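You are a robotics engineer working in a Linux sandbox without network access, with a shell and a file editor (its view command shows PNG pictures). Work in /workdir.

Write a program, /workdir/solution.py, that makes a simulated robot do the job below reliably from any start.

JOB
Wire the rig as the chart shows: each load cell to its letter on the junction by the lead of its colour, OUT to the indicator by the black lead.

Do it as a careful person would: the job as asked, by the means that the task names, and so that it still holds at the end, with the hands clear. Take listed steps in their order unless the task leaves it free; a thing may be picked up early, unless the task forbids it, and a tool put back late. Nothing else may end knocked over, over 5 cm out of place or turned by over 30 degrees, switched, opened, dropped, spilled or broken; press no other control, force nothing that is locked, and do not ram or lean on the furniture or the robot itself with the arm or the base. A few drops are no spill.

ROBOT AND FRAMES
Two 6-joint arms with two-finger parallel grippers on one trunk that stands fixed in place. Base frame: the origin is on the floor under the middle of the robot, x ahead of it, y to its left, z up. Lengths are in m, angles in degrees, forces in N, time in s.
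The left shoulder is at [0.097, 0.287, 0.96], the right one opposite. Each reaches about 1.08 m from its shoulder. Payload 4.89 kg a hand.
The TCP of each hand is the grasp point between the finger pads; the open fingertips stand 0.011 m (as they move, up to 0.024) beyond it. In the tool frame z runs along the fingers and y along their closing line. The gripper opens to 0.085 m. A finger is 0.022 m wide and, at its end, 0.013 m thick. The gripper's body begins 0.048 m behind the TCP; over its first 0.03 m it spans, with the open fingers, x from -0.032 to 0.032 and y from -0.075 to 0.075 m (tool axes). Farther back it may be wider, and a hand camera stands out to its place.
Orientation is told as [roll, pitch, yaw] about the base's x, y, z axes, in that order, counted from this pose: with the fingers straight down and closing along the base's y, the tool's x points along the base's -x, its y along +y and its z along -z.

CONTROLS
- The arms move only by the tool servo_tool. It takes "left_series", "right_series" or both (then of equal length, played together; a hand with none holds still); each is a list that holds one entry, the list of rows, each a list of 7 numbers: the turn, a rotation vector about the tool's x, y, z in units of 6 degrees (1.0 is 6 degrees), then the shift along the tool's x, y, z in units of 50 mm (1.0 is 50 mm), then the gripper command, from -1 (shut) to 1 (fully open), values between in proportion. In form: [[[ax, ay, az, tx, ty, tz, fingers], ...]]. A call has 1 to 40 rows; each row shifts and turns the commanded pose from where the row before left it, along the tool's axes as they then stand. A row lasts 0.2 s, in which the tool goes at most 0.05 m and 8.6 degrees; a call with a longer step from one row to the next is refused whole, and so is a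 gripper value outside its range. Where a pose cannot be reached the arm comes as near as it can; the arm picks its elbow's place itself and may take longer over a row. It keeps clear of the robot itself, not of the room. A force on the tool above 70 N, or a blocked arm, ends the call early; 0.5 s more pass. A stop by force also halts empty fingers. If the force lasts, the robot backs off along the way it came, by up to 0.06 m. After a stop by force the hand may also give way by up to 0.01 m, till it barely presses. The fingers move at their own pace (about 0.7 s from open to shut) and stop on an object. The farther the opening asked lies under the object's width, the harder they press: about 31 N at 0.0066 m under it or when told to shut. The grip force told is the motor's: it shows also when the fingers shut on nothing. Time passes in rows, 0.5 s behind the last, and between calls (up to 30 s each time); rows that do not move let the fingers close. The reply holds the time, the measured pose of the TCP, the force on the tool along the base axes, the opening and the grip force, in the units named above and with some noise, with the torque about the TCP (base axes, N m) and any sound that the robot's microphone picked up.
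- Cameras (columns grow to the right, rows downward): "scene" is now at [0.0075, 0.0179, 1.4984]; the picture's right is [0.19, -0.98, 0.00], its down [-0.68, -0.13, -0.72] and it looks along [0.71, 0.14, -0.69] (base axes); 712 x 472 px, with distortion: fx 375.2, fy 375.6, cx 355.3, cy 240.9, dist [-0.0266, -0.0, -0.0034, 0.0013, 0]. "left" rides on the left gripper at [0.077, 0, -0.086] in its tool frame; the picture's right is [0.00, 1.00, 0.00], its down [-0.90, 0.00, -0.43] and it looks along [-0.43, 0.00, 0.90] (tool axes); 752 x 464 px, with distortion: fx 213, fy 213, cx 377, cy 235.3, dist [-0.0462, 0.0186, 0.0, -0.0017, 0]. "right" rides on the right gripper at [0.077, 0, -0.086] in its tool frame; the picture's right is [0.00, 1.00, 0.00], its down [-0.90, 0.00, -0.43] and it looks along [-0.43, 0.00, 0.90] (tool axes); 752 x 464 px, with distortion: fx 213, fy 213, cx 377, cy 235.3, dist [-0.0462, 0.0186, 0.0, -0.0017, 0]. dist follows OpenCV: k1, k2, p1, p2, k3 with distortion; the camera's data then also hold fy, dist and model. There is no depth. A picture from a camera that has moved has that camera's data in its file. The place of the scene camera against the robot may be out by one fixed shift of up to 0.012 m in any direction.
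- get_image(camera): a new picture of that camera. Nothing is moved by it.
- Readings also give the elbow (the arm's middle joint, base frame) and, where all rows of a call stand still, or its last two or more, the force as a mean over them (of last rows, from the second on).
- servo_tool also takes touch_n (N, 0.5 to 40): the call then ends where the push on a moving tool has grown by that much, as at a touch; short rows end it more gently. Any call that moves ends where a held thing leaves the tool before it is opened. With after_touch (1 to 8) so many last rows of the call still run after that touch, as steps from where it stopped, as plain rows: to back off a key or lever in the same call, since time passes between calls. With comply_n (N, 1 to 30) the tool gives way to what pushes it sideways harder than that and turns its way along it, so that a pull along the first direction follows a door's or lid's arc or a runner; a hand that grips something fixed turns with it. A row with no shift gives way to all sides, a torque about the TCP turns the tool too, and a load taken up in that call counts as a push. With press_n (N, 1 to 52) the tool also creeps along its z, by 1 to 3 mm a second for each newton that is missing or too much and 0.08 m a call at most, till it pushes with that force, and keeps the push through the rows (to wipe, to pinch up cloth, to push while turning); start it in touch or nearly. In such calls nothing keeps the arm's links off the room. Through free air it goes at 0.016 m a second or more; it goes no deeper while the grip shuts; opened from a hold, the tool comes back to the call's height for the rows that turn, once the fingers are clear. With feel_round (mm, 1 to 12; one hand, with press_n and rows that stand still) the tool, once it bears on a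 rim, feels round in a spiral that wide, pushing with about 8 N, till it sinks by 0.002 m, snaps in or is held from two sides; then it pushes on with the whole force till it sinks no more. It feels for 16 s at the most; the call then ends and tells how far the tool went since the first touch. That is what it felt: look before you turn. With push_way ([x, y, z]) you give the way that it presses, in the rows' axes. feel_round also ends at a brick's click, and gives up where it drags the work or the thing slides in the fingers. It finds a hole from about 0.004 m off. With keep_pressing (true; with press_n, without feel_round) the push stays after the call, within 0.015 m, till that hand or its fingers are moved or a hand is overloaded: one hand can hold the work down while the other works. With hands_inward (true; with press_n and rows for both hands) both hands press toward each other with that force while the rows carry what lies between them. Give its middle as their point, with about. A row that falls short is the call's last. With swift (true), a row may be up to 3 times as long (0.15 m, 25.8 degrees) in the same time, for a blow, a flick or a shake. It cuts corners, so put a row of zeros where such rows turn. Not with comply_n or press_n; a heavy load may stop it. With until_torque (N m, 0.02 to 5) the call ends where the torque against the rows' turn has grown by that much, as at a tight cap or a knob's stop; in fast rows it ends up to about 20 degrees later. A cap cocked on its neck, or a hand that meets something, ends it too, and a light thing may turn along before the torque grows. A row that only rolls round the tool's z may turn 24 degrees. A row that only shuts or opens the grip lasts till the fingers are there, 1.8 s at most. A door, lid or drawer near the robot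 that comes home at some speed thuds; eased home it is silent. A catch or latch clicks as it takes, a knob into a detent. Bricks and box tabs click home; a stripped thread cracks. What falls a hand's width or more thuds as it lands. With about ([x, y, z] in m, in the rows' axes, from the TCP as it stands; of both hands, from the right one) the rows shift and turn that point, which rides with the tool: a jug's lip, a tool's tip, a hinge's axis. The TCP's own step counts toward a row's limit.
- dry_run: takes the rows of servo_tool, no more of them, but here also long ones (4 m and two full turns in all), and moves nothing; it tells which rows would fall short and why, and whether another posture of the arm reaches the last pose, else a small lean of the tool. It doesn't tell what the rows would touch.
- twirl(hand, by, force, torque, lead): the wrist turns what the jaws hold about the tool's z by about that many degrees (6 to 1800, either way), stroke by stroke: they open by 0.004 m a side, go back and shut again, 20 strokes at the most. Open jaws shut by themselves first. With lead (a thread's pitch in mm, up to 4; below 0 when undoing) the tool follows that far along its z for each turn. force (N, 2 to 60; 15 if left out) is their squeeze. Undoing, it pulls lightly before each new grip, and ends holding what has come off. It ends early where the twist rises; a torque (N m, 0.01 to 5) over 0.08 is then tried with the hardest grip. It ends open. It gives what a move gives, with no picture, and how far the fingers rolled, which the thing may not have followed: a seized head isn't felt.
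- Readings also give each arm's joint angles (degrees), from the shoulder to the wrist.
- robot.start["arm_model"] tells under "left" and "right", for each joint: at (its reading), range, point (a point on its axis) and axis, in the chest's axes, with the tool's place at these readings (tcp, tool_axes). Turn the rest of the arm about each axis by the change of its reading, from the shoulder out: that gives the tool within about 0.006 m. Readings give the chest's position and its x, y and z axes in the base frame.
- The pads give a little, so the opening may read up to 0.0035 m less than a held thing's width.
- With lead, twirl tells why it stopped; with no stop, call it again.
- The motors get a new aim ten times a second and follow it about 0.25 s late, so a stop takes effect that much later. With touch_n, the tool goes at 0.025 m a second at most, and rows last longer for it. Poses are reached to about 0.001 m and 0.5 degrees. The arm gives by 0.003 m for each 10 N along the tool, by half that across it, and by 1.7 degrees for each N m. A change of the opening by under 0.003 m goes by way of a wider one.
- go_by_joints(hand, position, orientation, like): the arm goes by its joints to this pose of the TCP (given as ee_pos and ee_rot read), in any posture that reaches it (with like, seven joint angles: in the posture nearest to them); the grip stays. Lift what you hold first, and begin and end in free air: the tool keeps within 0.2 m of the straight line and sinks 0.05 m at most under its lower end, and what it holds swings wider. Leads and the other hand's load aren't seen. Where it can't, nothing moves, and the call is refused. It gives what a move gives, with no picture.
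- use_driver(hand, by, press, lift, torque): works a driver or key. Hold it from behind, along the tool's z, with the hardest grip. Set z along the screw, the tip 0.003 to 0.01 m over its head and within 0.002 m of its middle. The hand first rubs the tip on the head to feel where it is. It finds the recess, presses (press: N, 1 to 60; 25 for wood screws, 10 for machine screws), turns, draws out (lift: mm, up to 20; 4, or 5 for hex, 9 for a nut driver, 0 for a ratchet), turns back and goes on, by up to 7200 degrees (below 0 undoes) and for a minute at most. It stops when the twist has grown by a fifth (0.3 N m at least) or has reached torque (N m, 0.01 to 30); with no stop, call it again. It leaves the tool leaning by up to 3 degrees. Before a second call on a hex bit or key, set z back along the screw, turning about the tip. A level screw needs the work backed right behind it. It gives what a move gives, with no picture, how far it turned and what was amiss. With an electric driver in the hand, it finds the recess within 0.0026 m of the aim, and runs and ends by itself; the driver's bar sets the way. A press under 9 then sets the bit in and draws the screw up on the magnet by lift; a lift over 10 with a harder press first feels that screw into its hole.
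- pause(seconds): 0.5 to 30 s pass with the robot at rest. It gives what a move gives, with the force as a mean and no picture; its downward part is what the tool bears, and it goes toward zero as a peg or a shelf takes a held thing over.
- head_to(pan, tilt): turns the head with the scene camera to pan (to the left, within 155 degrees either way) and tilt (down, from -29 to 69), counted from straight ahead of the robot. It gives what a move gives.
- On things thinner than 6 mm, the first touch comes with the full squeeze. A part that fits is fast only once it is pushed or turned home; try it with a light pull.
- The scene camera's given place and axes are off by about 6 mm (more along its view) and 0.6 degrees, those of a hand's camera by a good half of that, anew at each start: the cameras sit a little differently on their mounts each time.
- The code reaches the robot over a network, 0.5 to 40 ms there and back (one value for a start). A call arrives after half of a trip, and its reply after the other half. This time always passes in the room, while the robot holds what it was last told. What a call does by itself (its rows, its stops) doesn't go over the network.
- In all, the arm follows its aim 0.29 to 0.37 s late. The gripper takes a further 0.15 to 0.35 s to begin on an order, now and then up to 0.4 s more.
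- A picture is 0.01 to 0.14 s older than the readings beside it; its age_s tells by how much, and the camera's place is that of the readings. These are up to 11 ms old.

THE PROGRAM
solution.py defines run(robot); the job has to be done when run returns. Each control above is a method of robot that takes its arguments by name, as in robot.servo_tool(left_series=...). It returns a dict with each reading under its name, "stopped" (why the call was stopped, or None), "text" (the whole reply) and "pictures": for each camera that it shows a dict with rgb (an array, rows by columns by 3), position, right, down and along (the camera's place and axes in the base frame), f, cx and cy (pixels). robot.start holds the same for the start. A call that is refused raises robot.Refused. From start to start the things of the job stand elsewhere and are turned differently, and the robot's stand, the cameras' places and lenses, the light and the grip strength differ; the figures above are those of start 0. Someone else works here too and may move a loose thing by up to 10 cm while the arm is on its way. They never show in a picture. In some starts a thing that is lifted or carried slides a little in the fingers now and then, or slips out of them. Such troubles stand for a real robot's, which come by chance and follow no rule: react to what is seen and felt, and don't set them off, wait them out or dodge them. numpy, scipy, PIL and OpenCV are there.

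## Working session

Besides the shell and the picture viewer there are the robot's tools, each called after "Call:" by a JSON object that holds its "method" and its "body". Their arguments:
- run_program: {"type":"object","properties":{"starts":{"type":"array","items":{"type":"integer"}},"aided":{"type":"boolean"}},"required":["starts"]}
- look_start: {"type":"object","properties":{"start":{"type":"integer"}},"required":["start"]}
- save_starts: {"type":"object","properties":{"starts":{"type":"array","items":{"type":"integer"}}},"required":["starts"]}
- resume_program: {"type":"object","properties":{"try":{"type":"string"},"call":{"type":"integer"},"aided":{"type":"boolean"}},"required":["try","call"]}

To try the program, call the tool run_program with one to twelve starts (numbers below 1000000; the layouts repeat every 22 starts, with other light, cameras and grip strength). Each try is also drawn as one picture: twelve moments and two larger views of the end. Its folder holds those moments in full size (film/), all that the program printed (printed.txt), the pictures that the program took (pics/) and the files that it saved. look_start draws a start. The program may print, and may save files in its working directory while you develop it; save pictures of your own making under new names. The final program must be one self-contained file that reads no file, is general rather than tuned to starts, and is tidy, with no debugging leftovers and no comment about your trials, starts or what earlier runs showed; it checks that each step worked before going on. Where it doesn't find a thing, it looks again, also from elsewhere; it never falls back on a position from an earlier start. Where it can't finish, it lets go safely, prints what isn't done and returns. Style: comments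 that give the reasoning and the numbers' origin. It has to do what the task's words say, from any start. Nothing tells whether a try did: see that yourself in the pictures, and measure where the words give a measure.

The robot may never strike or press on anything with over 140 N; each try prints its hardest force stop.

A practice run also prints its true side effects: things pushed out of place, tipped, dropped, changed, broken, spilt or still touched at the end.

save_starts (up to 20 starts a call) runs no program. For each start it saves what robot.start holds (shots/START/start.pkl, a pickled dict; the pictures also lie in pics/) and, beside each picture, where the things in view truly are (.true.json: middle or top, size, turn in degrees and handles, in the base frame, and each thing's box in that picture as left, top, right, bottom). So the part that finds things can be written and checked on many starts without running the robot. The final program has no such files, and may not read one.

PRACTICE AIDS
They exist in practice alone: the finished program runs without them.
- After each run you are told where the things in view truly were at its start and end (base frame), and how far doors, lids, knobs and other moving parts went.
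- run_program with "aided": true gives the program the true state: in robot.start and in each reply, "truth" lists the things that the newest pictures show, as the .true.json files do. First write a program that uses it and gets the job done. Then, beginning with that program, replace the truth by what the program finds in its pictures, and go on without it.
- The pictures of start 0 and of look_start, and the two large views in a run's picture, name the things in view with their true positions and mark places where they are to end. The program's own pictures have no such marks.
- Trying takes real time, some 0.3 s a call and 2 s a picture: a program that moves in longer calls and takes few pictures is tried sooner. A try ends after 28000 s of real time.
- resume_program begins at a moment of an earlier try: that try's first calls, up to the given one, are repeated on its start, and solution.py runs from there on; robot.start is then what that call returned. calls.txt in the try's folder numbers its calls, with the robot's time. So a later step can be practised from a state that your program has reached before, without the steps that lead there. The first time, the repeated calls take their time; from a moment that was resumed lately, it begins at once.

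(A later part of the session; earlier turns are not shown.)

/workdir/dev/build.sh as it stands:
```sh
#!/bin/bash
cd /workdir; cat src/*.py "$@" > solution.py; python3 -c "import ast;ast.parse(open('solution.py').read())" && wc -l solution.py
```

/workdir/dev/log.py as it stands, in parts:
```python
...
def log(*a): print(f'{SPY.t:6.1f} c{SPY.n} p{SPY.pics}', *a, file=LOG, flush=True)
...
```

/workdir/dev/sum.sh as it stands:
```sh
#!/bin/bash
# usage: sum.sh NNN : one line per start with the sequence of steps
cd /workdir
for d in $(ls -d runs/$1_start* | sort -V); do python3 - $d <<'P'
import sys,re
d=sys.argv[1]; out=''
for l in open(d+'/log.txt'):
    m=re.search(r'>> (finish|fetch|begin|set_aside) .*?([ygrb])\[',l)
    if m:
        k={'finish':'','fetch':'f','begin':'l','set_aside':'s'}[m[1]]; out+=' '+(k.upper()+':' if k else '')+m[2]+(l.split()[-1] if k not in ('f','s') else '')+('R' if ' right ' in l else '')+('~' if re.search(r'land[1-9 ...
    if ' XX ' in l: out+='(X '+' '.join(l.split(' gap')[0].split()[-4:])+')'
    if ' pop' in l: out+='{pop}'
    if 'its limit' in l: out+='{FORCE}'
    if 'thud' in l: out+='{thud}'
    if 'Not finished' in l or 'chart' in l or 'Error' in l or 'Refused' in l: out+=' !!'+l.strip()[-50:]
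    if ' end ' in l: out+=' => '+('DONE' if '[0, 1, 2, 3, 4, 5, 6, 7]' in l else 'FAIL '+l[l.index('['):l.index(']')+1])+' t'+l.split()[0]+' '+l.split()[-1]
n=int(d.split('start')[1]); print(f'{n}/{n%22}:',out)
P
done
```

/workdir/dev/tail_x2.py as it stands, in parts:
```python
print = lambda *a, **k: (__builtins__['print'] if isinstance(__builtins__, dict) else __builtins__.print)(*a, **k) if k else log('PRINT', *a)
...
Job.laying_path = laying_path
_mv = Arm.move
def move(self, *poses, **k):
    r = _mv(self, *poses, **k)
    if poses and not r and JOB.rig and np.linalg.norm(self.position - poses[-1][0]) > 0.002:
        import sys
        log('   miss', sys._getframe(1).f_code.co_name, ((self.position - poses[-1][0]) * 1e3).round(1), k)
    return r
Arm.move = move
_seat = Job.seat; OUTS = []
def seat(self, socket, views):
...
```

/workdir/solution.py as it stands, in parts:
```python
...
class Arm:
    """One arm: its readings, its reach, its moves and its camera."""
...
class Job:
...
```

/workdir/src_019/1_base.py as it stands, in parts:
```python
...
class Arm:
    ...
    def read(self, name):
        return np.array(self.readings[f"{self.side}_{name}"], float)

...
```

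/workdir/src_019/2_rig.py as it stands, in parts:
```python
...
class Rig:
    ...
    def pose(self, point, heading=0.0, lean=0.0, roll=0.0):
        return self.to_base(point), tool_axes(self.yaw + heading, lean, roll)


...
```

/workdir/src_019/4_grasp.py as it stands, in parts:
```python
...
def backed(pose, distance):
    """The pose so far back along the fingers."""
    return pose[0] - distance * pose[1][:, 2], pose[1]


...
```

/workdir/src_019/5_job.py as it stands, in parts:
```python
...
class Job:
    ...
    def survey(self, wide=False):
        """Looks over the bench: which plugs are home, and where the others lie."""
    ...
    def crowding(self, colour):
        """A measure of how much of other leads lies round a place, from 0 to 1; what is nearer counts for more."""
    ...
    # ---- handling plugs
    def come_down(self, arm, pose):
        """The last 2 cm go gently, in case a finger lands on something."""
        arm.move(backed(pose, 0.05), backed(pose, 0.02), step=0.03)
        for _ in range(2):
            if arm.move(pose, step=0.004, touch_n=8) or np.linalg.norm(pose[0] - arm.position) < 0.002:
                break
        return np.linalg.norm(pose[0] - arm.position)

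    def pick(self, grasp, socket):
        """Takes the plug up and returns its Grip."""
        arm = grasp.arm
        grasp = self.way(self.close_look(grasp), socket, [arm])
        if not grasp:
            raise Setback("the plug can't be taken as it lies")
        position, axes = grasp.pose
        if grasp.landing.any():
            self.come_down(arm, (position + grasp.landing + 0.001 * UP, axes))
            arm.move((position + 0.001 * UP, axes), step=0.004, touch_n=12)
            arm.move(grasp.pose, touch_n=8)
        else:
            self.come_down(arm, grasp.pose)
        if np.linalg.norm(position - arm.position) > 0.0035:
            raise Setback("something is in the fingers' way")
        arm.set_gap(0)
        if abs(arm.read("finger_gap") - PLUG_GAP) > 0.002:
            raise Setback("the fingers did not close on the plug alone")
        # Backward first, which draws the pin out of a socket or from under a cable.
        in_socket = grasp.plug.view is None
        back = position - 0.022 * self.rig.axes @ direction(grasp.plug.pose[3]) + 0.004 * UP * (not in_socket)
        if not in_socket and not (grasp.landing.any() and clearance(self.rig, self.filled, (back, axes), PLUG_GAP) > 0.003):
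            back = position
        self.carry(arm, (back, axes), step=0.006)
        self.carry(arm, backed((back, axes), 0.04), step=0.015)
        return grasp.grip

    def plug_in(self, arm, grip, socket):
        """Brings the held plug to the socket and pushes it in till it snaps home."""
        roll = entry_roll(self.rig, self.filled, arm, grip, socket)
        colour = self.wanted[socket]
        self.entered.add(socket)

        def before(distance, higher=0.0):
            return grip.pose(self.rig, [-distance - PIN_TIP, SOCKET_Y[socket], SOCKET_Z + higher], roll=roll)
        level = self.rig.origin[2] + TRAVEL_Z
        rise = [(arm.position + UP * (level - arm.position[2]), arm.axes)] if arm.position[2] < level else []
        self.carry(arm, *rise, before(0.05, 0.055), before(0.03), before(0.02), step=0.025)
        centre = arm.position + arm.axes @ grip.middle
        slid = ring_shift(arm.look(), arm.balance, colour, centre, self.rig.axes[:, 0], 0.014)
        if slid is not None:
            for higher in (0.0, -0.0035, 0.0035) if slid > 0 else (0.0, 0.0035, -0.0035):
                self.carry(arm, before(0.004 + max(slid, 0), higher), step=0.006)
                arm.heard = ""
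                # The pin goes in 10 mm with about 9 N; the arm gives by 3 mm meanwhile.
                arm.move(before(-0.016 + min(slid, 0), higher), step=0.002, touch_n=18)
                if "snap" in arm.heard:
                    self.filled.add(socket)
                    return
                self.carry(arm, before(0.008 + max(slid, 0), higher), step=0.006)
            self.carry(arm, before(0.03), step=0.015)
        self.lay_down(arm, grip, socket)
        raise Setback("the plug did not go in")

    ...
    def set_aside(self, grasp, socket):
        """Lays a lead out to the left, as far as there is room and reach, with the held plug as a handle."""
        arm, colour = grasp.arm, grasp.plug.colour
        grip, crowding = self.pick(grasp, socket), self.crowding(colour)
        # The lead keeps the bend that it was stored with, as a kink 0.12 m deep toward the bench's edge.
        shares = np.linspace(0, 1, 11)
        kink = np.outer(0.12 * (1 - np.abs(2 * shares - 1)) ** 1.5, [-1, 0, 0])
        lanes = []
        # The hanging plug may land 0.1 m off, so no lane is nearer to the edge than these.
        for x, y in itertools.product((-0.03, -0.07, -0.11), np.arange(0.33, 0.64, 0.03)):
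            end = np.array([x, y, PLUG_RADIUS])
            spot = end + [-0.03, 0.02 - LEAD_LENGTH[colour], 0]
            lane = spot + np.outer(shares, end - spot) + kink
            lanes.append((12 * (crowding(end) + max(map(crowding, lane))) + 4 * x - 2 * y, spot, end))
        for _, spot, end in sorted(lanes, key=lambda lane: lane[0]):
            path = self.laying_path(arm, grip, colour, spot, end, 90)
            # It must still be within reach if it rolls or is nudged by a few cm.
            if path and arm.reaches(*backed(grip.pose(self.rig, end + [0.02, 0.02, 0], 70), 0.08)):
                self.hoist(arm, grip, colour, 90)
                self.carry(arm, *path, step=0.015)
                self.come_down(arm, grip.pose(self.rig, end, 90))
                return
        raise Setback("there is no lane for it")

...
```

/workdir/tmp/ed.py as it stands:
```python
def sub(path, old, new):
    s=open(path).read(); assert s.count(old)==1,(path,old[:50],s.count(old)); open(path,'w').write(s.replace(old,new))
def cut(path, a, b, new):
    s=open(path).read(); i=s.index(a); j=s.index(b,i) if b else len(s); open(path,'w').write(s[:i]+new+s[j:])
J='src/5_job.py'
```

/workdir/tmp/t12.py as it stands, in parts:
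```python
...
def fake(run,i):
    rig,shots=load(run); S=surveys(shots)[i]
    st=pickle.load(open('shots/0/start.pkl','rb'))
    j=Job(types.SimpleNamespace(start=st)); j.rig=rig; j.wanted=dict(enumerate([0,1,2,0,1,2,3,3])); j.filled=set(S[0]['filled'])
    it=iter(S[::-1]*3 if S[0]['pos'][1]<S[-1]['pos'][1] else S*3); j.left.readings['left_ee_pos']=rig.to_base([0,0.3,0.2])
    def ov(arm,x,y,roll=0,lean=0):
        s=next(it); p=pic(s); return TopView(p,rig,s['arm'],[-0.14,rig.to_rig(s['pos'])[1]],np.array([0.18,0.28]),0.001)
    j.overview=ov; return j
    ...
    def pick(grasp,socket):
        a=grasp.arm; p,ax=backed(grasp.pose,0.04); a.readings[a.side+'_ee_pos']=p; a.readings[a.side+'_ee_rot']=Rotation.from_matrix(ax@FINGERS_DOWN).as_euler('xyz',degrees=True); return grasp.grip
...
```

```bash
cd /workdir && cat > tmp/e21.py <<'EOF'
exec(open('tmp/ed.py').read())
cut(J, '    def come_down(self', '    def pick(self', '''    def come_down(self, arm, pose):
        """Lowers the hand to a pose and returns by how much it fell short.

        A long move ends up to 3 mm off, which a short one puts right.  The last 2 cm
        go gently, in case a finger lands on something.
        """
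        arm.move(backed(pose, 0.05), backed(pose, 0.03), step=0.03)
        arm.move(backed(pose, 0.02))
        touched = arm.move(backed(pose, 0.018), pose, step=0.004, touch_n=8)
        if not touched and np.linalg.norm(pose[0] - arm.position) > 0.002:
            arm.move(pose, step=0.004, touch_n=8)
        return np.linalg.norm(pose[0] - arm.position)

''')
sub(J, '''                arm.move(before(-0.016 + min(slid, 0), higher), step=0.002, touch_n=18)
''', '''                arm.move(before(0.003 + max(slid, 0), higher), before(-0.016 + min(slid, 0), higher),
                         step=0.002, touch_n=18)
''')
sub(J, 'shares = np.linspace(0, 1, 11)', 'shares = np.linspace(0, 1, 21)')
sub(J, 'lanes.append((12 * (crowding(end) + max(map(crowding, lane))) + 4 * x - 2 * y, spot, end))',
       'lanes.append((20 * (crowding(end) + max(map(crowding, lane))) + 3 * x - 2 * y, spot, end))')
s=open('dev/tail_x2.py').read()
EOF
python3 tmp/e21.py && python3 - <<'EOF'
s=open('/workdir/dev/tail_x2.py').read() if False else None
import re
p='/workdir/dev/log.py'; t=open(p).read(); print('_mv' in t, '_mv' in open('/workdir/dev/tail_x2.py').read())
EOF
cat tmp/t12.py
```

```text
False True
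import sys,time; sys.path.insert(0,'dev')
from shots import *
def fake(run,i):
    rig,shots=load(run); S=surveys(shots)[i]
    st=pickle.load(open('shots/0/start.pkl','rb'))
    j=Job(types.SimpleNamespace(start=st)); j.rig=rig; j.wanted=dict(enumerate([0,1,2,0,1,2,3,3])); j.filled=set(S[0]['filled'])
    it=iter(S[::-1]*3 if S[0]['pos'][1]<S[-1]['pos'][1] else S*3); j.left.readings['left_ee_pos']=rig.to_base([0,0.3,0.2])
    def ov(arm,x,y,roll=0,lean=0):
        s=next(it); p=pic(s); return TopView(p,rig,s['arm'],[-0.14,rig.to_rig(s['pos'])[1]],np.array([0.18,0.28]),0.001)
    j.overview=ov; return j
def dry(j,c):
    kind,plug,args=c
    def pick(grasp,socket):
        a=grasp.arm; p,ax=backed(grasp.pose,0.04); a.readings[a.side+'_ee_pos']=p; a.readings[a.side+'_ee_rot']=Rotation.from_matrix(ax@FINGERS_DOWN).as_euler('xyz',degrees=True); return grasp.grip
    j.pick=pick; j.carry=lambda *a,**k:None; j.come_down=lambda *a:0; j.hoist=lambda *a:0; j.plug_in=lambda a,g,s:print('     plug_in',s)
    hp=j.laying_path
    def h(arm,grip,colour,spot,end,heading):
        r=hp(arm,grip,colour,spot,end,heading); print('     hoist',spot[:2].round(2),end[:2].round(2),bool(r),end=''); return r
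    j.laying_path=h
    if kind!=j.fetch: kind(*args)
    print()
if __name__=='__main__':
  for a in sys.argv[1:]:
    run,i=a.split(':')
    j=fake(run,int(i)); t=time.time(); j.survey(); t1=time.time(); c=j.choose(); t2=time.time()
    print(run,i,j.filled,f'{t1-t:.1f} {t2-t1:.1f}',c and (c[0].__name__,c[1].colour,c[1].pose.round(3)),end='')
    if c: dry(j,c)
```

```bash
cd /workdir && dev/sum.sh 019; dev/build.sh; python3 tmp/t12.py $(for d in runs/019_start*; do echo -n "$(basename $d):1 "; done) 2>&1 | sed -E 's/(     hoist \[[^]]*\] \[[^]]*\] False)+//' | cut -c1-200
```

```text
144/12:  S:r S:b L:y0 L:y0{pop} y0 L:g1 g4 L:r2 r5 L:b6 b7 => DONE t713.3 1303s
146/14:  S:r S:b L:y0 y3 L:g1 g4 L:r2 r5 L:b6 b7 => DONE t643.9 1114s
151/19:  S:r S:b L:y0 y3 L:g1 g4 L:r2 r5 L:b6 b7 => DONE t623.9 1108s
153/21:  S:r S:b L:y0 y3 L:g1 g4 L:r2 r5 L:b6 b7 => DONE t641.2 1103s
154/0:  S:r S:b L:y0 y3 L:g1 g4 L:r2 r5 L:b6 b7 => DONE t644.0 1130s
159/5:  S:r S:b L:y0 y3 L:g1 g4 L:r2 r5 L:b6 b7 => DONE t630.2 1114s
160/6:  S:r S:b L:y0 y3 L:g1~(X did not go in) L:g1 g4 L:r2 r5 L:b6 b7 => DONE t747.1 1324s
161/7:  S:r S:b L:y0 y3 L:g1 g4 L:r2 r5 L:b6 b7 => DONE t649.2 1112s
163/9:  S:r S:b L:y0 y3 L:g1 g4 L:r2 r5 L:b6 b7 => DONE t637.1 1092s
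164/10:  S:r S:b L:y0 y3 L:g1~(X did not go in) L:g1 g4 L:r2 r5 L:b6 b7 => DONE t722.7 1321s
177/1:  S:r S:b L:y0 y0 L:g1 g4 L:r2 r5 L:b6 b7 => DONE t643.9 1122s
184/8:  S:r S:b L:y0 y3 L:g1 g4 L:r2 r5 L:b6 b7 => DONE t625.3 1107s
1185 solution.py
019_start144 1 set() 2.1 0.1 ('set_aside', 3, array([-0.113,  0.058,  0.008, 77.071,  0.   ]))     hoist [-0.06  0.19] [-0.03  0.6 ] True
019_start146 1 set() 3.2 0.2 ('set_aside', 3, array([ -0.061,   0.151,   0.008, 122.598,   0.   ]))     hoist [-0.06 -0.08] [-0.03  0.33] True
019_start151 1 set() 1.9 0.1 ('set_aside', 3, array([-0.122,  0.084,  0.008, 55.325, -0.   ]))     hoist [-0.06 -0.08] [-0.03  0.33] True
019_start153 1 set() 1.8 0.1 ('set_aside', 3, array([-0.104,  0.012,  0.008, 96.659, -0.   ]))     hoist [-0.06 -0.08] [-0.03  0.33] True
019_start154 1 set() 2.4 0.1 ('set_aside', 3, array([ -0.139,   0.041,   0.008, 100.987,   0.   ]))     hoist [-0.06 -0.08] [-0.03  0.33] True
019_start159 1 set() 2.4 0.2 ('set_aside', 3, array([-0.136,  0.148,  0.008, 71.944, -0.   ]))     hoist [-0.06 -0.08] [-0.03  0.33] True
019_start160 1 set() 3.5 0.2 ('set_aside', 3, array([-0.083,  0.017,  0.008, 54.197,  0.   ]))     hoist [-0.06  0.19] [-0.03  0.6 ] True
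019_start161 1 set() 2.6 0.2 ('set_aside', 3, array([-0.144,  0.104,  0.008, 88.783,  0.   ]))     hoist [-0.06  0.19] [-0.03  0.6 ] True
019_start163 1 set() 2.8 0.2 ('set_aside', 3, array([-0.119,  0.004,  0.008, 85.643, -0.   ]))     hoist [-0.06 -0.08] [-0.03  0.33] True
019_start164 1 set() 2.5 0.1 ('set_aside', 3, array([-0.068,  0.112,  0.008, 83.577,  0.   ]))     hoist [-0.06 -0.08] [-0.03  0.33] True
019_start177 1 set() 2.4 0.3 ('set_aside', 3, array([-0.102,  0.11 ,  0.008, 86.227, -0.   ]))     hoist [-0.06 -0.08] [-0.03  0.33] True
019_start184 1 set() 2.6 0.1 ('set_aside', 3, array([-0.1  ,  0.083,  0.008, 57.484, -0.   ]))     hoist [-0.06 -0.08] [-0.03  0.33] True
```

```bash
cd /workdir && for d in runs/019_start*; do echo -n "$(basename $d): "; grep ' lay ' $d/log.txt | head -2 | sed -E 's/.*lay //' | tr '\n' '|'; echo; done; grep -n "177" /dev/null; grep -v " miss " runs/019_start177/log.txt | sed -n 1,40p | cut -c1-220
```

```text
019_start144: [-0.14  0.22] [-0.11  0.63]|[-0.06  0.19] [-0.03  0.6 ]|
019_start146: [-0.14  0.22] [-0.11  0.63]|[-0.14  0.1 ] [-0.11  0.51]|
019_start151: [-0.14  0.22] [-0.11  0.63]|[-0.14  0.1 ] [-0.11  0.51]|
019_start153: [-0.14  0.22] [-0.11  0.63]|[-0.14  0.04] [-0.11  0.45]|
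019_start154: [-0.14  0.22] [-0.11  0.63]|[-0.1  0.1] [-0.07  0.51]|
019_start159: [-0.14  0.22] [-0.11  0.63]|[-0.1  0.1] [-0.07  0.51]|
019_start160: [-0.14  0.22] [-0.11  0.63]|[-0.06  0.19] [-0.03  0.6 ]|
019_start161: [-0.14  0.22] [-0.11  0.63]|[-0.06  0.19] [-0.03  0.6 ]|
019_start163: [-0.14  0.22] [-0.11  0.63]|[-0.14  0.1 ] [-0.11  0.51]|
019_start164: [-0.14  0.22] [-0.11  0.63]|[-0.14  0.1 ] [-0.11  0.51]|
019_start177: [-0.14  0.22] [-0.11  0.63]|[-0.06  0.16] [-0.03  0.57]|
019_start184: [-0.14  0.22] [-0.11  0.63]|[-0.14  0.1 ] [-0.11  0.51]|
  66.8 c47 p15 survey ->  y[-154,-310,8 h86 r-0 s0.63] y[-206,-309,8 h88 r0 s0.62] g[-119,-174,8 h74 r0 s0.62] g[-168,-162,8 h74 r-0 s0.61] r[-204,35,8 h113 r0 s0.69] r[-159,49,8 h114 r-0 s0.69] b[-103,110,8 h86 r0 s0.56
  66.8 c47 p15 >> set_aside G(r[-204,35,8 h113 r0 s0.69] left grip(-3.9,19.4 l10) c0.03 land0) 2
  73.9 c50 p16 close_look -> r[-205,35,8 h115 r-0 s0.84] 
  81.9 c56 p16 pick -> grip(-3.9,19.4 l10) gap 15.7 at [-198.   22.   67.]
  81.9 c56 p16    lay [-0.14  0.22] [-0.11  0.63]
 133.0 c78 p20 survey ->  y[-207,-309,8 h88 r0 s0.63] y[-155,-309,8 h87 r-0 s0.62] g[-119,-174,8 h75 r-0 s0.62] g[-168,-162,8 h73 r0 s0.60] r[-104,631,8 h78 r0 s0.79] r[-169,256,8 h264 r-0 s0.65] b[-103,110,8 h86 r-0 s0.
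 133.0 c78 p20 >> set_aside G(b[-103,110,8 h86 r-0 s0.58] left grip(-3.9,19.4 l10) c0.03 land0) 6
 140.9 c81 p21 close_look -> b[-103,110,8 h86 r-0 s0.67] 
 147.9 c86 p21 pick -> grip(-3.9,19.4 l10) gap 16.0 at [-103.   95.   66.]
 147.9 c86 p21    lay [-0.06  0.16] [-0.03  0.57]
 196.7 c108 p25 survey ->  y[-207,-309,8 h87 r0 s0.62] y[-154,-309,8 h86 r-0 s0.61] g[-119,-174,8 h73 r-0 s0.61] g[-168,-162,8 h73 r-0 s0.61] r[-104,631,8 h77 r0 s0.79] r[-169,257,8 h263 r-0 s0.64] b[-76,210,8 h269 r-0 s
 196.7 c108 p25 >> begin G(y[-207,-309,8 h87 r0 s0.62] left grip(-3.9,19.4 l10) c0.03 land0) 0
 203.5 c111 p26 close_look -> y[-207,-309,8 h89 r0 s0.77] 
 210.8 c116 p26 pick -> grip(-3.9,19.4 l10) gap 15.9 at [-207. -322.   66.]
 210.8 c116 p26    lay [-0.14  0.18] [-0.11 -0.1 ]
 256.2 c127 p27    ! servo_tool snap row 11 (left hand): the force on the tool changed by as much as was asked; the  [-2.1, 0.7, -0.7]
 256.2 c127 p27 plug_in ->  slid -1.2 gap 15.9 at [-21. -99.  58.]
 270.9 c141 p31 survey ->  y[-178,160,8 h77 r-0 s0.66] g[-119,-174,8 h73 r-0 s0.60] g[-168,-162,8 h74 r0 s0.60] r[-104,631,8 h78 r0 s0.80] r[-169,256,8 h263 r0 s0.65] b[-75,210,8 h269 r0 s0.61] b[-25,571,8 h74 r-0 s0.55]
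 270.9 c141 p31 >> finish G(y[-178,160,8 h77 r-0 s0.66] left grip(-3.9,19.4 l10) c0.03 land0) 0
 276.6 c144 p32 close_look -> y[-178,161,8 h77 r-0 s0.88] 
 284.7 c150 p32 pick -> grip(-3.9,19.4 l10) gap 15.5 at [-180.  146.   65.]
 294.2 c155 p33    ! servo_tool snap row 11 (left hand): the force on the tool changed by as much as was asked; the  [-0.9, 0.6, -1.3]
 294.2 c155 p33 plug_in ->  slid -0.7 gap 15.4 at [-22. 170.  59.]
 310.0 c169 p37 survey ->   g[-119,-174,8 h75 r-0 s0.62] g[-168,-162,8 h74 r0 s0.61] r[-104,632,8 h78 r0 s0.80] r[-169,257,8 h264 r0 s0.64] b[-26,571,8 h73 r0 s0.57] b[-76,210,8 h268 r0 s0.50] F03
 310.0 c169 p37 >> begin G(g[-168,-162,8 h74 r0 s0.61] left grip(-3.9,19.4 l10) c0.03 land0) 1
 315.8 c172 p38 close_look -> g[-169,-161,8 h77 r-0 s0.81] 
 323.9 c177 p38 pick -> grip(-3.9,19.4 l10) gap 16.0 at [-172. -174.   65.]
 323.9 c177 p38    lay [-0.12 -0.22] [-0.11  0.08]
 362.7 c188 p39    ! servo_tool snap row 11 (left hand): the force on the tool changed by as much as was asked; the  [-2.4, -0.2, -0.3]
 362.7 c188 p39 plug_in ->  slid -1.7 gap 16.0 at [-21.  85.  58.]
 378.6 c202 p43 survey ->   g[-139,-172,8 h288 r-0 s0.57] r[-104,631,8 h78 r0 s0.79] r[-169,257,8 h264 r0 s0.66] b[-26,571,8 h75 r-0 s0.57] b[-76,210,8 h269 r0 s0.50] F013
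 378.6 c202 p43 >> finish G(g[-139,-172,8 h288 r-0 s0.57] left grip(-3.9,19.4 l10) c0.03 land0) 4
 385.9 c205 p44 close_look -> g[-139,-172,8 h286 r-0 s0.65] 
 393.1 c210 p44 pick -> grip(-3.9,19.4 l10) gap 15.9 at [-142. -157.   67.]
 402.5 c215 p45    ! servo_tool snap row 11 (left hand): the force on the tool changed by as much as was asked; the  [-1.9, 1.1, -0.1]
 402.5 c215 p45 plug_in ->  slid 2.3 gap 15.9 at [ -24. -143.   58.]
 416.4 c229 p49 survey ->    r[-104,631,8 h78 r0 s0.80] r[-169,257,8 h263 r0 s0.65] b[-26,571,8 h73 r-0 s0.55] b[-76,210,8 h269 r0 s0.52] F0134
 416.4 c229 p49 >> begin G(r[-104,631,8 h78 r0 s0.80] left grip(-3.9,19.4 l10) c0.03 land0) 2
 421.6 c232 p50 close_look -> r[-105,631,8 h79 r0 s0.91] 
 428.7 c237 p50 pick -> grip(-3.9,19.4 l10) gap 15.9 at [-108.  617.   65.]
```

```bash
cd /workdir && cat > tmp/t22.py <<'EOF'
import sys; sys.path.insert(0,'tmp'); sys.path.insert(0,'dev')
from t12 import *
for a in sys.argv[1:]:
    run,i=a.split(':'); j=fake(run,int(i)); j.survey(); cr=j.crowding(3)
    sh=np.linspace(0,1,21); kink=np.outer(0.12*(1-np.abs(2*sh-1))**1.5,[-1,0,0])
    print(run, [p.pose[:2].round(2) for p in j.plugs[2]])
    for x in (-0.03,-0.07,-0.11):
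        row=[]
        for y in np.arange(0.33,0.64,0.03):
            end=np.array([x,y,0.008]); spot=end+[-0.03,0.02-0.43,0]; lane=spot+np.outer(sh,end-spot)+kink
            row.append(100*(cr(end)+max(map(cr,lane))))
        print('  ',x,' '.join(f'{v:4.1f}' for v in row))
EOF
python3 tmp/t22.py 019_start146:1 019_start154:1 019_start164:1 019_start177:1 019_start160:1; python3 dev/shots.py 019_start146:1,2 019_start154:1,2 019_start164:1,2 019_start177:1,2
```

```text
019_start146 [array([-0.11,  0.63]), array([-0.17,  0.25])]
   -0.03  0.0  1.2  2.4  4.6 14.9  8.8  7.8  8.1  4.3  2.6  1.6
   -0.07  2.2  3.5  7.1 15.7  7.4  6.4 12.2 10.1 11.6 10.7  8.4
   -0.11  7.3 16.2 10.1  8.3  4.8  8.2  6.3  8.2 18.9 21.0 35.4
019_start154 [array([-0.1 ,  0.63]), array([-0.14,  0.26])]
   -0.03  0.5  2.3  3.6  7.7 14.2 13.8 14.7  6.8  9.3  5.5  3.6
   -0.07  4.4  6.5 15.6  8.9  5.9  4.7  4.8 13.8 16.0 11.6 12.2
   -0.11 19.3 10.1  7.1  5.4  4.1  4.8  5.7  7.1  9.8 15.0 34.5
019_start164 [array([-0.11,  0.63]), array([-0.17,  0.26])]
   -0.03  0.0  0.5  2.0  3.4  9.4 12.5  9.4  8.1  4.1  2.6  1.7
   -0.07  1.8  2.9  5.6 15.4  8.7  8.2 12.3 12.4 10.6 11.0  8.4
   -0.11  6.0 14.0 11.0  7.8  5.5  7.7  6.1  7.5 16.3 24.1 34.0
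019_start177 [array([-0.1 ,  0.63]), array([-0.17,  0.26])]
   -0.03  0.0  0.4  1.9  3.5  9.3 11.0  9.9  6.9  3.8  2.3  1.8
   -0.07  1.7  2.8  5.2 15.6  9.8  8.8 14.7 10.2  9.7 11.0  8.8
   -0.11  5.6 11.7 13.2  6.8  5.9  7.3  6.2  9.1 19.6 23.1 33.5
019_start160 [array([-0.11,  0.63]), array([-0.15,  0.25])]
   -0.03  0.3  1.9  3.1  7.9 10.2 13.9  7.3  6.2  4.0  2.4  1.5
   -0.07  2.7  4.8 14.7  8.6  6.3  6.4 14.3 12.8 11.4 11.1  8.4
   -0.11 12.7 15.1  9.3  7.6  5.0  8.1  7.2  7.6 15.6 27.0 35.1
```

View /workdir/tmp/a.png

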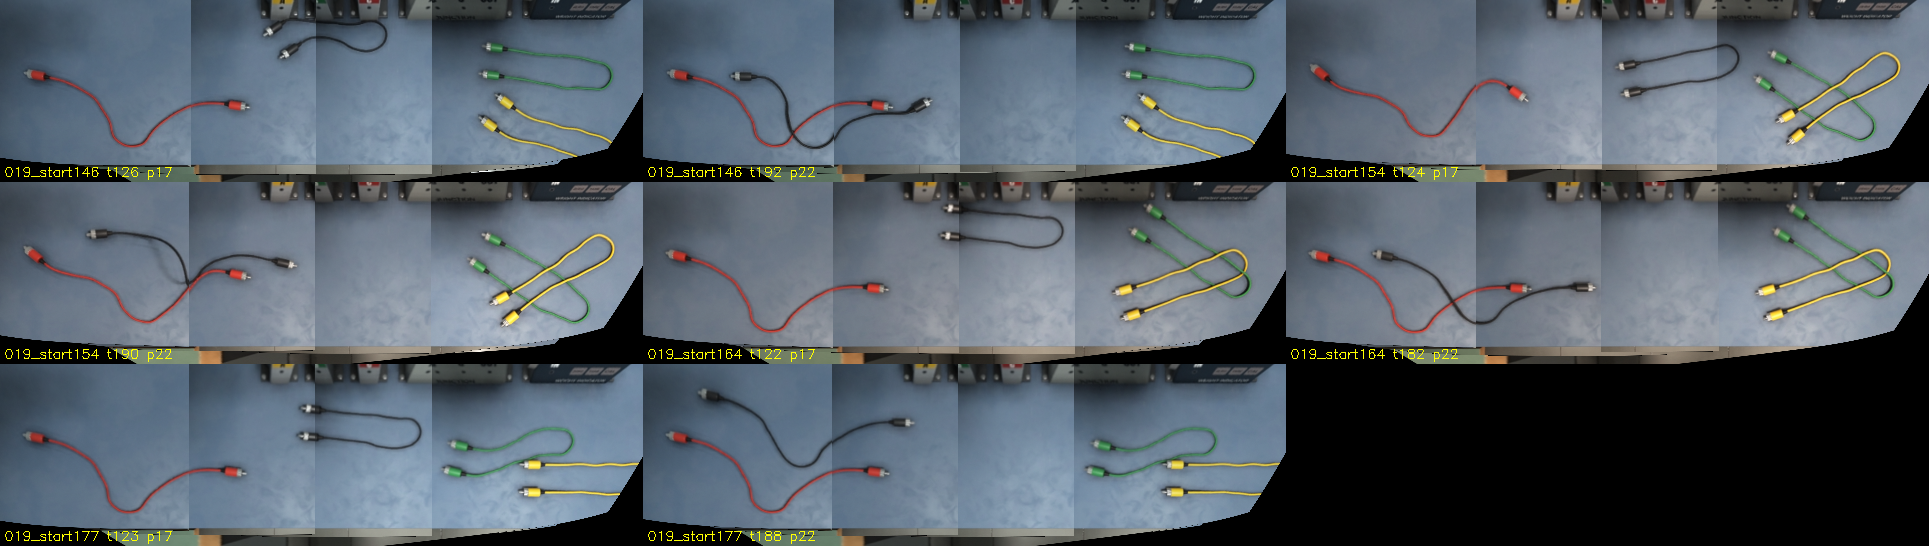

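```bash
cd /workdir && python3 - <<'EOF'
exec(open('tmp/ed.py').read())
sub(J,'+ 3 * x - 2 * y, spot, end))','+ 3 * x - 5 * y, spot, end))')
EOF
dev/build.sh; python3 tmp/t12.py $(for d in runs/019_start* runs/017_start*; do echo -n "$(basename $d):1 "; done) 2>&1 | sed -E 's/(     hoist \[[^]]*\] \[[^]]*\] False)+//' | sed -E 's/ set\(\).*array\(.*\)\)//' | cut -c1-200;  python3 tmp/t12.py $(for d in runs/019_start*; do echo -n "$(basename $d):0 "; done) 2>&1 | sed -E 's/(     hoist \[[^]]*\] \[[^]]*\] False)+//' | sed -E 's/ set\(\).*array\(.*\)\)//' | cut -c1-200
```

```text
1185 solution.py
019_start144 1     hoist [-0.06  0.19] [-0.03  0.6 ] True
019_start146 1     hoist [-0.06 -0.08] [-0.03  0.33] True
019_start151 1     hoist [-0.06  0.16] [-0.03  0.57] True
019_start153 1     hoist [-0.06 -0.08] [-0.03  0.33] True
019_start154 1     hoist [-0.1  0.1] [-0.07  0.51] True
019_start159 1     hoist [-0.06  0.19] [-0.03  0.6 ] True
019_start160 1     hoist [-0.06  0.19] [-0.03  0.6 ] True
019_start161 1     hoist [-0.06  0.19] [-0.03  0.6 ] True
019_start163 1     hoist [-0.06 -0.08] [-0.03  0.33] True
019_start164 1     hoist [-0.06  0.16] [-0.03  0.57] True
019_start177 1     hoist [-0.06  0.16] [-0.03  0.57] True
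019_start184 1     hoist [-0.06  0.16] [-0.03  0.57] True
017_start143 1     hoist [-0.14  0.01] [-0.11  0.42] True
017_start145 1     hoist [-0.06  0.01] [-0.03  0.42] True
017_start147 1     hoist [-0.06  0.16] [-0.03  0.57] True
017_start148 1     hoist [-0.06  0.16] [-0.03  0.57] True
017_start149 1     hoist [-0.06 -0.02] [-0.03  0.39] True
017_start150 1     hoist [-0.06 -0.08] [-0.03  0.33] True
017_start152 1     hoist [-0.06  0.16] [-0.03  0.57] True
017_start155 1     hoist [-0.06  0.16] [-0.03  0.57] True
017_start156 1     hoist [-0.1  0.1] [-0.07  0.51] True
017_start157 1     hoist [-0.06 -0.08] [-0.03  0.33] True
017_start158 1     hoist [-0.06  0.07] [-0.03  0.48] True
017_start162 1     hoist [-0.06  0.16] [-0.03  0.57] True
019_start144 0     hoist [-0.1   0.22] [-0.07  0.63] True
019_start146 0     hoist [-0.14  0.22] [-0.11  0.63] True
019_start151 0     hoist [-0.14  0.22] [-0.11  0.63] True
019_start153 0     hoist [-0.14  0.22] [-0.11  0.63] True
019_start154 0     hoist [-0.14  0.22] [-0.11  0.63] True
019_start159 0     hoist [-0.14  0.22] [-0.11  0.63] True
019_start160 0     hoist [-0.14  0.22] [-0.11  0.63] True
019_start161 0     hoist [-0.14  0.22] [-0.11  0.63] True
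019_start163 0     hoist [-0.14  0.22] [-0.11  0.63] True
019_start164 0     hoist [-0.14  0.22] [-0.11  0.63] True
019_start177 0     hoist [-0.14  0.22] [-0.11  0.63] True
019_start184 0     hoist [-0.14  0.22] [-0.11  0.63] True
```

```bash
cd /workdir && for d in runs/017_start*; do echo -n "$(basename $d): "; grep ' lay ' $d/log.txt | head -2 | sed -E 's/.*lay //' | tr '\n' '|'; echo; done; dev/sum.sh 017; python3 tmp/t22.py 019_start153:1 019_start163:1 017_start150:1 017_start157:1
```

```text
017_start143: 
017_start145: 
017_start147: 
017_start148: 
017_start149: 
017_start150: 
017_start152: 
017_start155: 
017_start156: 
017_start157: 
017_start158: 
017_start162: 
143/11:  S:r S:b L:g1 L:g4{pop} g4 L:y0 y0 L:r2 r5 L:b6 b7 => DONE t630.6 1216s
145/13:  S:r S:b L:y0 y0 L:g1 g4 L:r2 r5 L:b6 b7 => DONE t582.4 1024s
147/15:  S:r S:b S:b S:b(X is no longer there) S:b(X is no longer there) L:g1 g1 L:y0 y0 L:r2 r5 L:b6(X is no longer there) L:b6 b7 => DONE t716.6 1333s
148/16:  S:r S:b S:b L:y0 y0 L:g1 g4 L:r2 r5 L:b6 b7 => DONE t653.8 1196s
149/17:  S:r S:b L:g1 g1 L:y0 y0 L:r2 r5 L:b6 b7 => DONE t578.8 1060s
150/18:  S:r S:b L:y0 y0 L:g1 g4 L:r2 r5 L:b6 b7 => DONE t585.0 1066s
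152/20:  S:r S:b L:g1 g1 L:y0 y3 L:r2 r5 L:b6 b7 => DONE t582.4 1066s
155/1:  S:r S:b S:b S:b S:b S:b L:y0 y0 L:g1 g4 L:r2 r5 L:b6 L:b6{pop}{thud} b7 => DONE t924.0 1674s
156/2:  S:r S:b S:b L:y0 y3 L:g1 g4 L:r2 r5 L:b6 b7 => DONE t623.4 1155s
157/3:  S:r S:b L:y0 y0 L:g1 g4 L:r2 r5 L:b6 b7 => DONE t578.2 1069s
158/4:  S:r S:b S:b~ S:b S:b S:b L:y0 y3 L:g1 g4 L:r2 r5 L:b6 b7 => DONE t799.1 1567s
162/8:  S:r S:b S:b S:b(X is no longer there) S:b(X is no longer there) L:y0 y3 L:g1 g4(X in the fingers' way) L:g1{pop} g4 L:r2{thud}(X or was held back) L:r2(X did not go in) L:r2 r5 L:b6(X is no longer there) L:b6(X is no longer there) F:b L:b6(X did not go in) L:b6 b7 => DONE t1005.9 1921s
019_start153 [array([-0.11,  0.63]), array([-0.16,  0.25])]
   -0.03  0.0  1.7  2.7  5.4 12.3 11.4  7.6  6.0  4.8  3.0  1.8
   -0.07  2.4  4.1 11.1 10.3  7.5  5.2 14.2  9.9  9.5 11.5  8.6
   -0.11  9.5 16.8  8.1  7.0  6.3  6.5  6.3  9.6 17.0 25.8 34.9
019_start163 [array([-0.11,  0.63]), array([-0.16,  0.26])]
   -0.03  0.0  0.9  2.1  3.8  7.8 14.1  6.9  4.5  3.5  2.5  1.6
   -0.07  1.9  3.0  6.8 10.4 10.4  6.9  8.4 15.8 10.2 11.2  8.7
   -0.11  6.5 15.4  8.2  9.0  8.2  5.3  8.3  8.0 13.8 26.0 35.8
017_start150 [array([-0.07,  0.63]), array([-0.15,  0.26])]
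   -0.03  0.0  1.4  2.6  4.6 14.8 12.2  9.6  8.9  8.3  9.0  8.4
   -0.07  2.3  3.7  7.3 14.4  7.8  6.1  6.8 12.7 14.5 17.8 35.1
   -0.11  9.3 14.3 10.5  7.6  4.3  8.5  7.9 15.0 11.0 15.7 18.1
017_start157 [array([-0.1 ,  0.63]), array([-0.16,  0.25])]
   -0.03  0.0  1.3  2.6  4.5 10.7 11.2  8.7  4.3  2.5  1.6  1.9
   -0.07  2.2  3.7  9.5 10.2  6.1  6.1 11.9 10.4 10.7  8.0  9.9
   -0.11  8.2 15.9  7.7  5.8  4.8  6.3  6.1  8.5 14.1 24.7 31.7
```

```bash
cd /workdir && python3 - <<'EOF'
exec(open('tmp/ed.py').read())
sub(J,'lanes.append((20 * (crowding(end) + max(map(crowding, lane))) + 3 * x - 5 * y, spot, end))','lanes.append((12 * (crowding(end) + max(map(crowding, lane))) + 4 * x - 5 * y, spot, end))')
EOF
dev/build.sh; python3 tmp/t12.py $(for d in runs/019_start* runs/017_start*; do echo -n "$(basename $d):1 "; done) 2>&1 | sed -E 's/(     hoist \[[^]]*\] \[[^]]*\] False)+//' | sed -E 's/ set\(\).*array\(.*\)\)//' | awk '{print $1, $(NF-3), $(NF-2), $(NF-1)}' | paste - - -;  python3 tmp/t12.py $(for d in runs/019_start*; do echo -n "$(basename $d):0 "; done) 2>&1 | sed -E 's/(     hoist \[[^]]*\] \[[^]]*\] False)+//' | sed -E 's/ set\(\).*array\(.*\)\)//' | awk '{print $1, $(NF-2), $(NF-1)}' | paste - - - -
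```

```text
1185 solution.py
019_start144 [-0.03 0.6 ]	019_start146 ] [-0.11 0.51]	019_start151 0.16] [-0.03 0.57]
019_start153 ] [-0.11 0.51]	019_start154 ] [-0.11 0.51]	019_start159 [-0.03 0.6 ]
019_start160 [-0.03 0.6 ]	019_start161 [-0.03 0.6 ]	019_start163 0.07] [-0.11 0.48]
019_start164 0.16] [-0.03 0.57]	019_start177 0.16] [-0.03 0.57]	019_start184 0.16] [-0.03 0.57]
017_start143 0.07] [-0.11 0.48]	017_start145 0.07] [-0.03 0.48]	017_start147 0.16] [-0.03 0.57]
017_start148 0.16] [-0.03 0.57]	017_start149 ] [-0.03 0.51]	017_start150 0.04] [-0.11 0.45]
017_start152 0.16] [-0.03 0.57]	017_start155 0.16] [-0.03 0.57]	017_start156 0.22] [-0.11 0.63]
017_start157 ] [-0.11 0.51]	017_start158 0.16] [-0.07 0.57]	017_start162 ] [-0.11 0.51]
019_start144 [-0.11 0.63]	019_start146 [-0.11 0.63]	019_start151 [-0.11 0.63]	019_start153 [-0.11 0.63]
019_start154 [-0.11 0.63]	019_start159 [-0.11 0.63]	019_start160 [-0.11 0.63]	019_start161 [-0.11 0.63]
019_start163 [-0.11 0.63]	019_start164 [-0.11 0.63]	019_start177 [-0.11 0.63]	019_start184 [-0.11 0.63]
```

```bash
cd /workdir && python3 tmp/t22.py 017_start156:1 017_start158:1; python3 dev/shots.py 017_start156:0,1,2 017_start158:0,1,2
```

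```text
017_start156 [array([-0.07,  0.63]), array([-0.11,  0.25])]
   -0.03  2.8  5.4 14.2  9.3  7.9  5.9  7.4 16.7 10.4 10.7  8.4
   -0.07 16.0 10.6  6.9  8.4  4.5  7.3  5.9  7.9 13.2 23.3 35.3
   -0.11 14.4  9.5  8.1  7.9  6.0  6.0 10.0 12.0 10.9 10.5  9.5
017_start158 [array([-0.11,  0.63]), array([-0.03,  0.22])]
   -0.03  7.5  6.9  5.0  4.1  3.5  3.6  5.0  5.6  6.0  4.2  6.8
   -0.07  9.3  5.4  4.5  3.9  3.7  4.5  5.6  6.6  7.1 10.4 10.6
   -0.11  5.7  8.7  7.8  6.2  5.7  7.1 10.9 11.8 17.7 19.7 35.5
```

View /workdir/tmp/a.png

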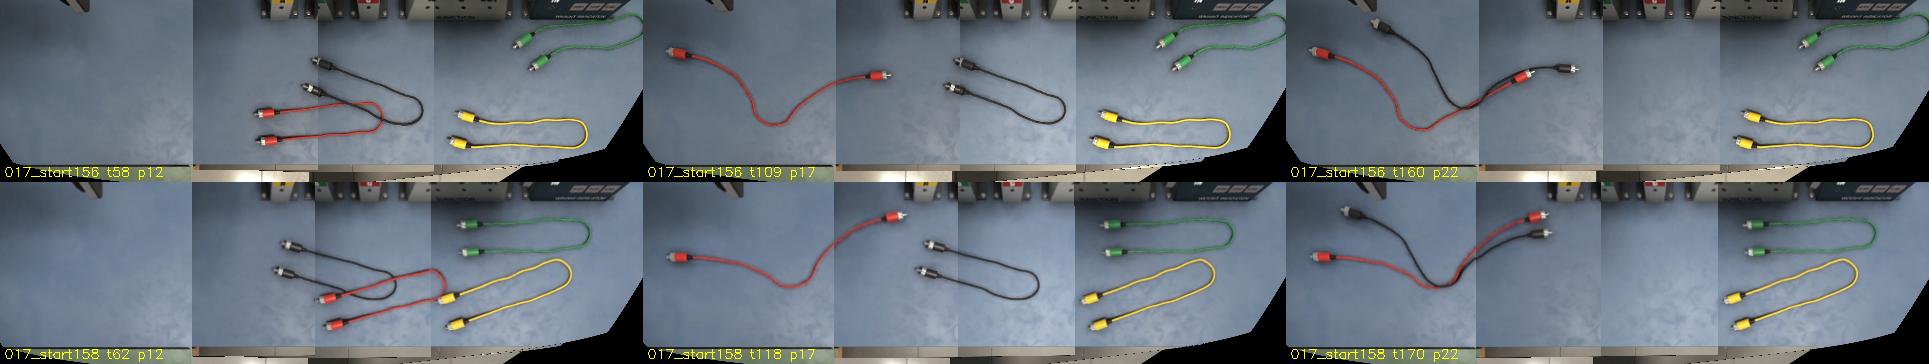

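```bash
cd /workdir && python3 - <<'EOF'
p='dev/tail_x2.py'; t=open(p).read()
i=t.index('_mv = Arm.move'); j=t.index('_seat = Job.seat'); open(p,'w').write(t[:i]+t[j:])
EOF
dev/build.sh dev/log.py dev/tail_x2.py; grep -c "MOST_STEPS = 30" solution.py; grep -n "5 \* y" solution.py; tail -8 solution.py
```

```text
1277 solution.py
1
1082:            lanes.append((12 * (crowding(end) + max(map(crowding, lane))) + 4 * x - 5 * y, spot, end))
    JOB = self; _init(self, robot)
Job.__init__ = init
def run(robot):
    global SPY
    SPY = Spy(robot); SPY.Refused = robot.Refused
    try: _run(SPY)
    except Exception: log(traceback.format_exc())
    finish()
```

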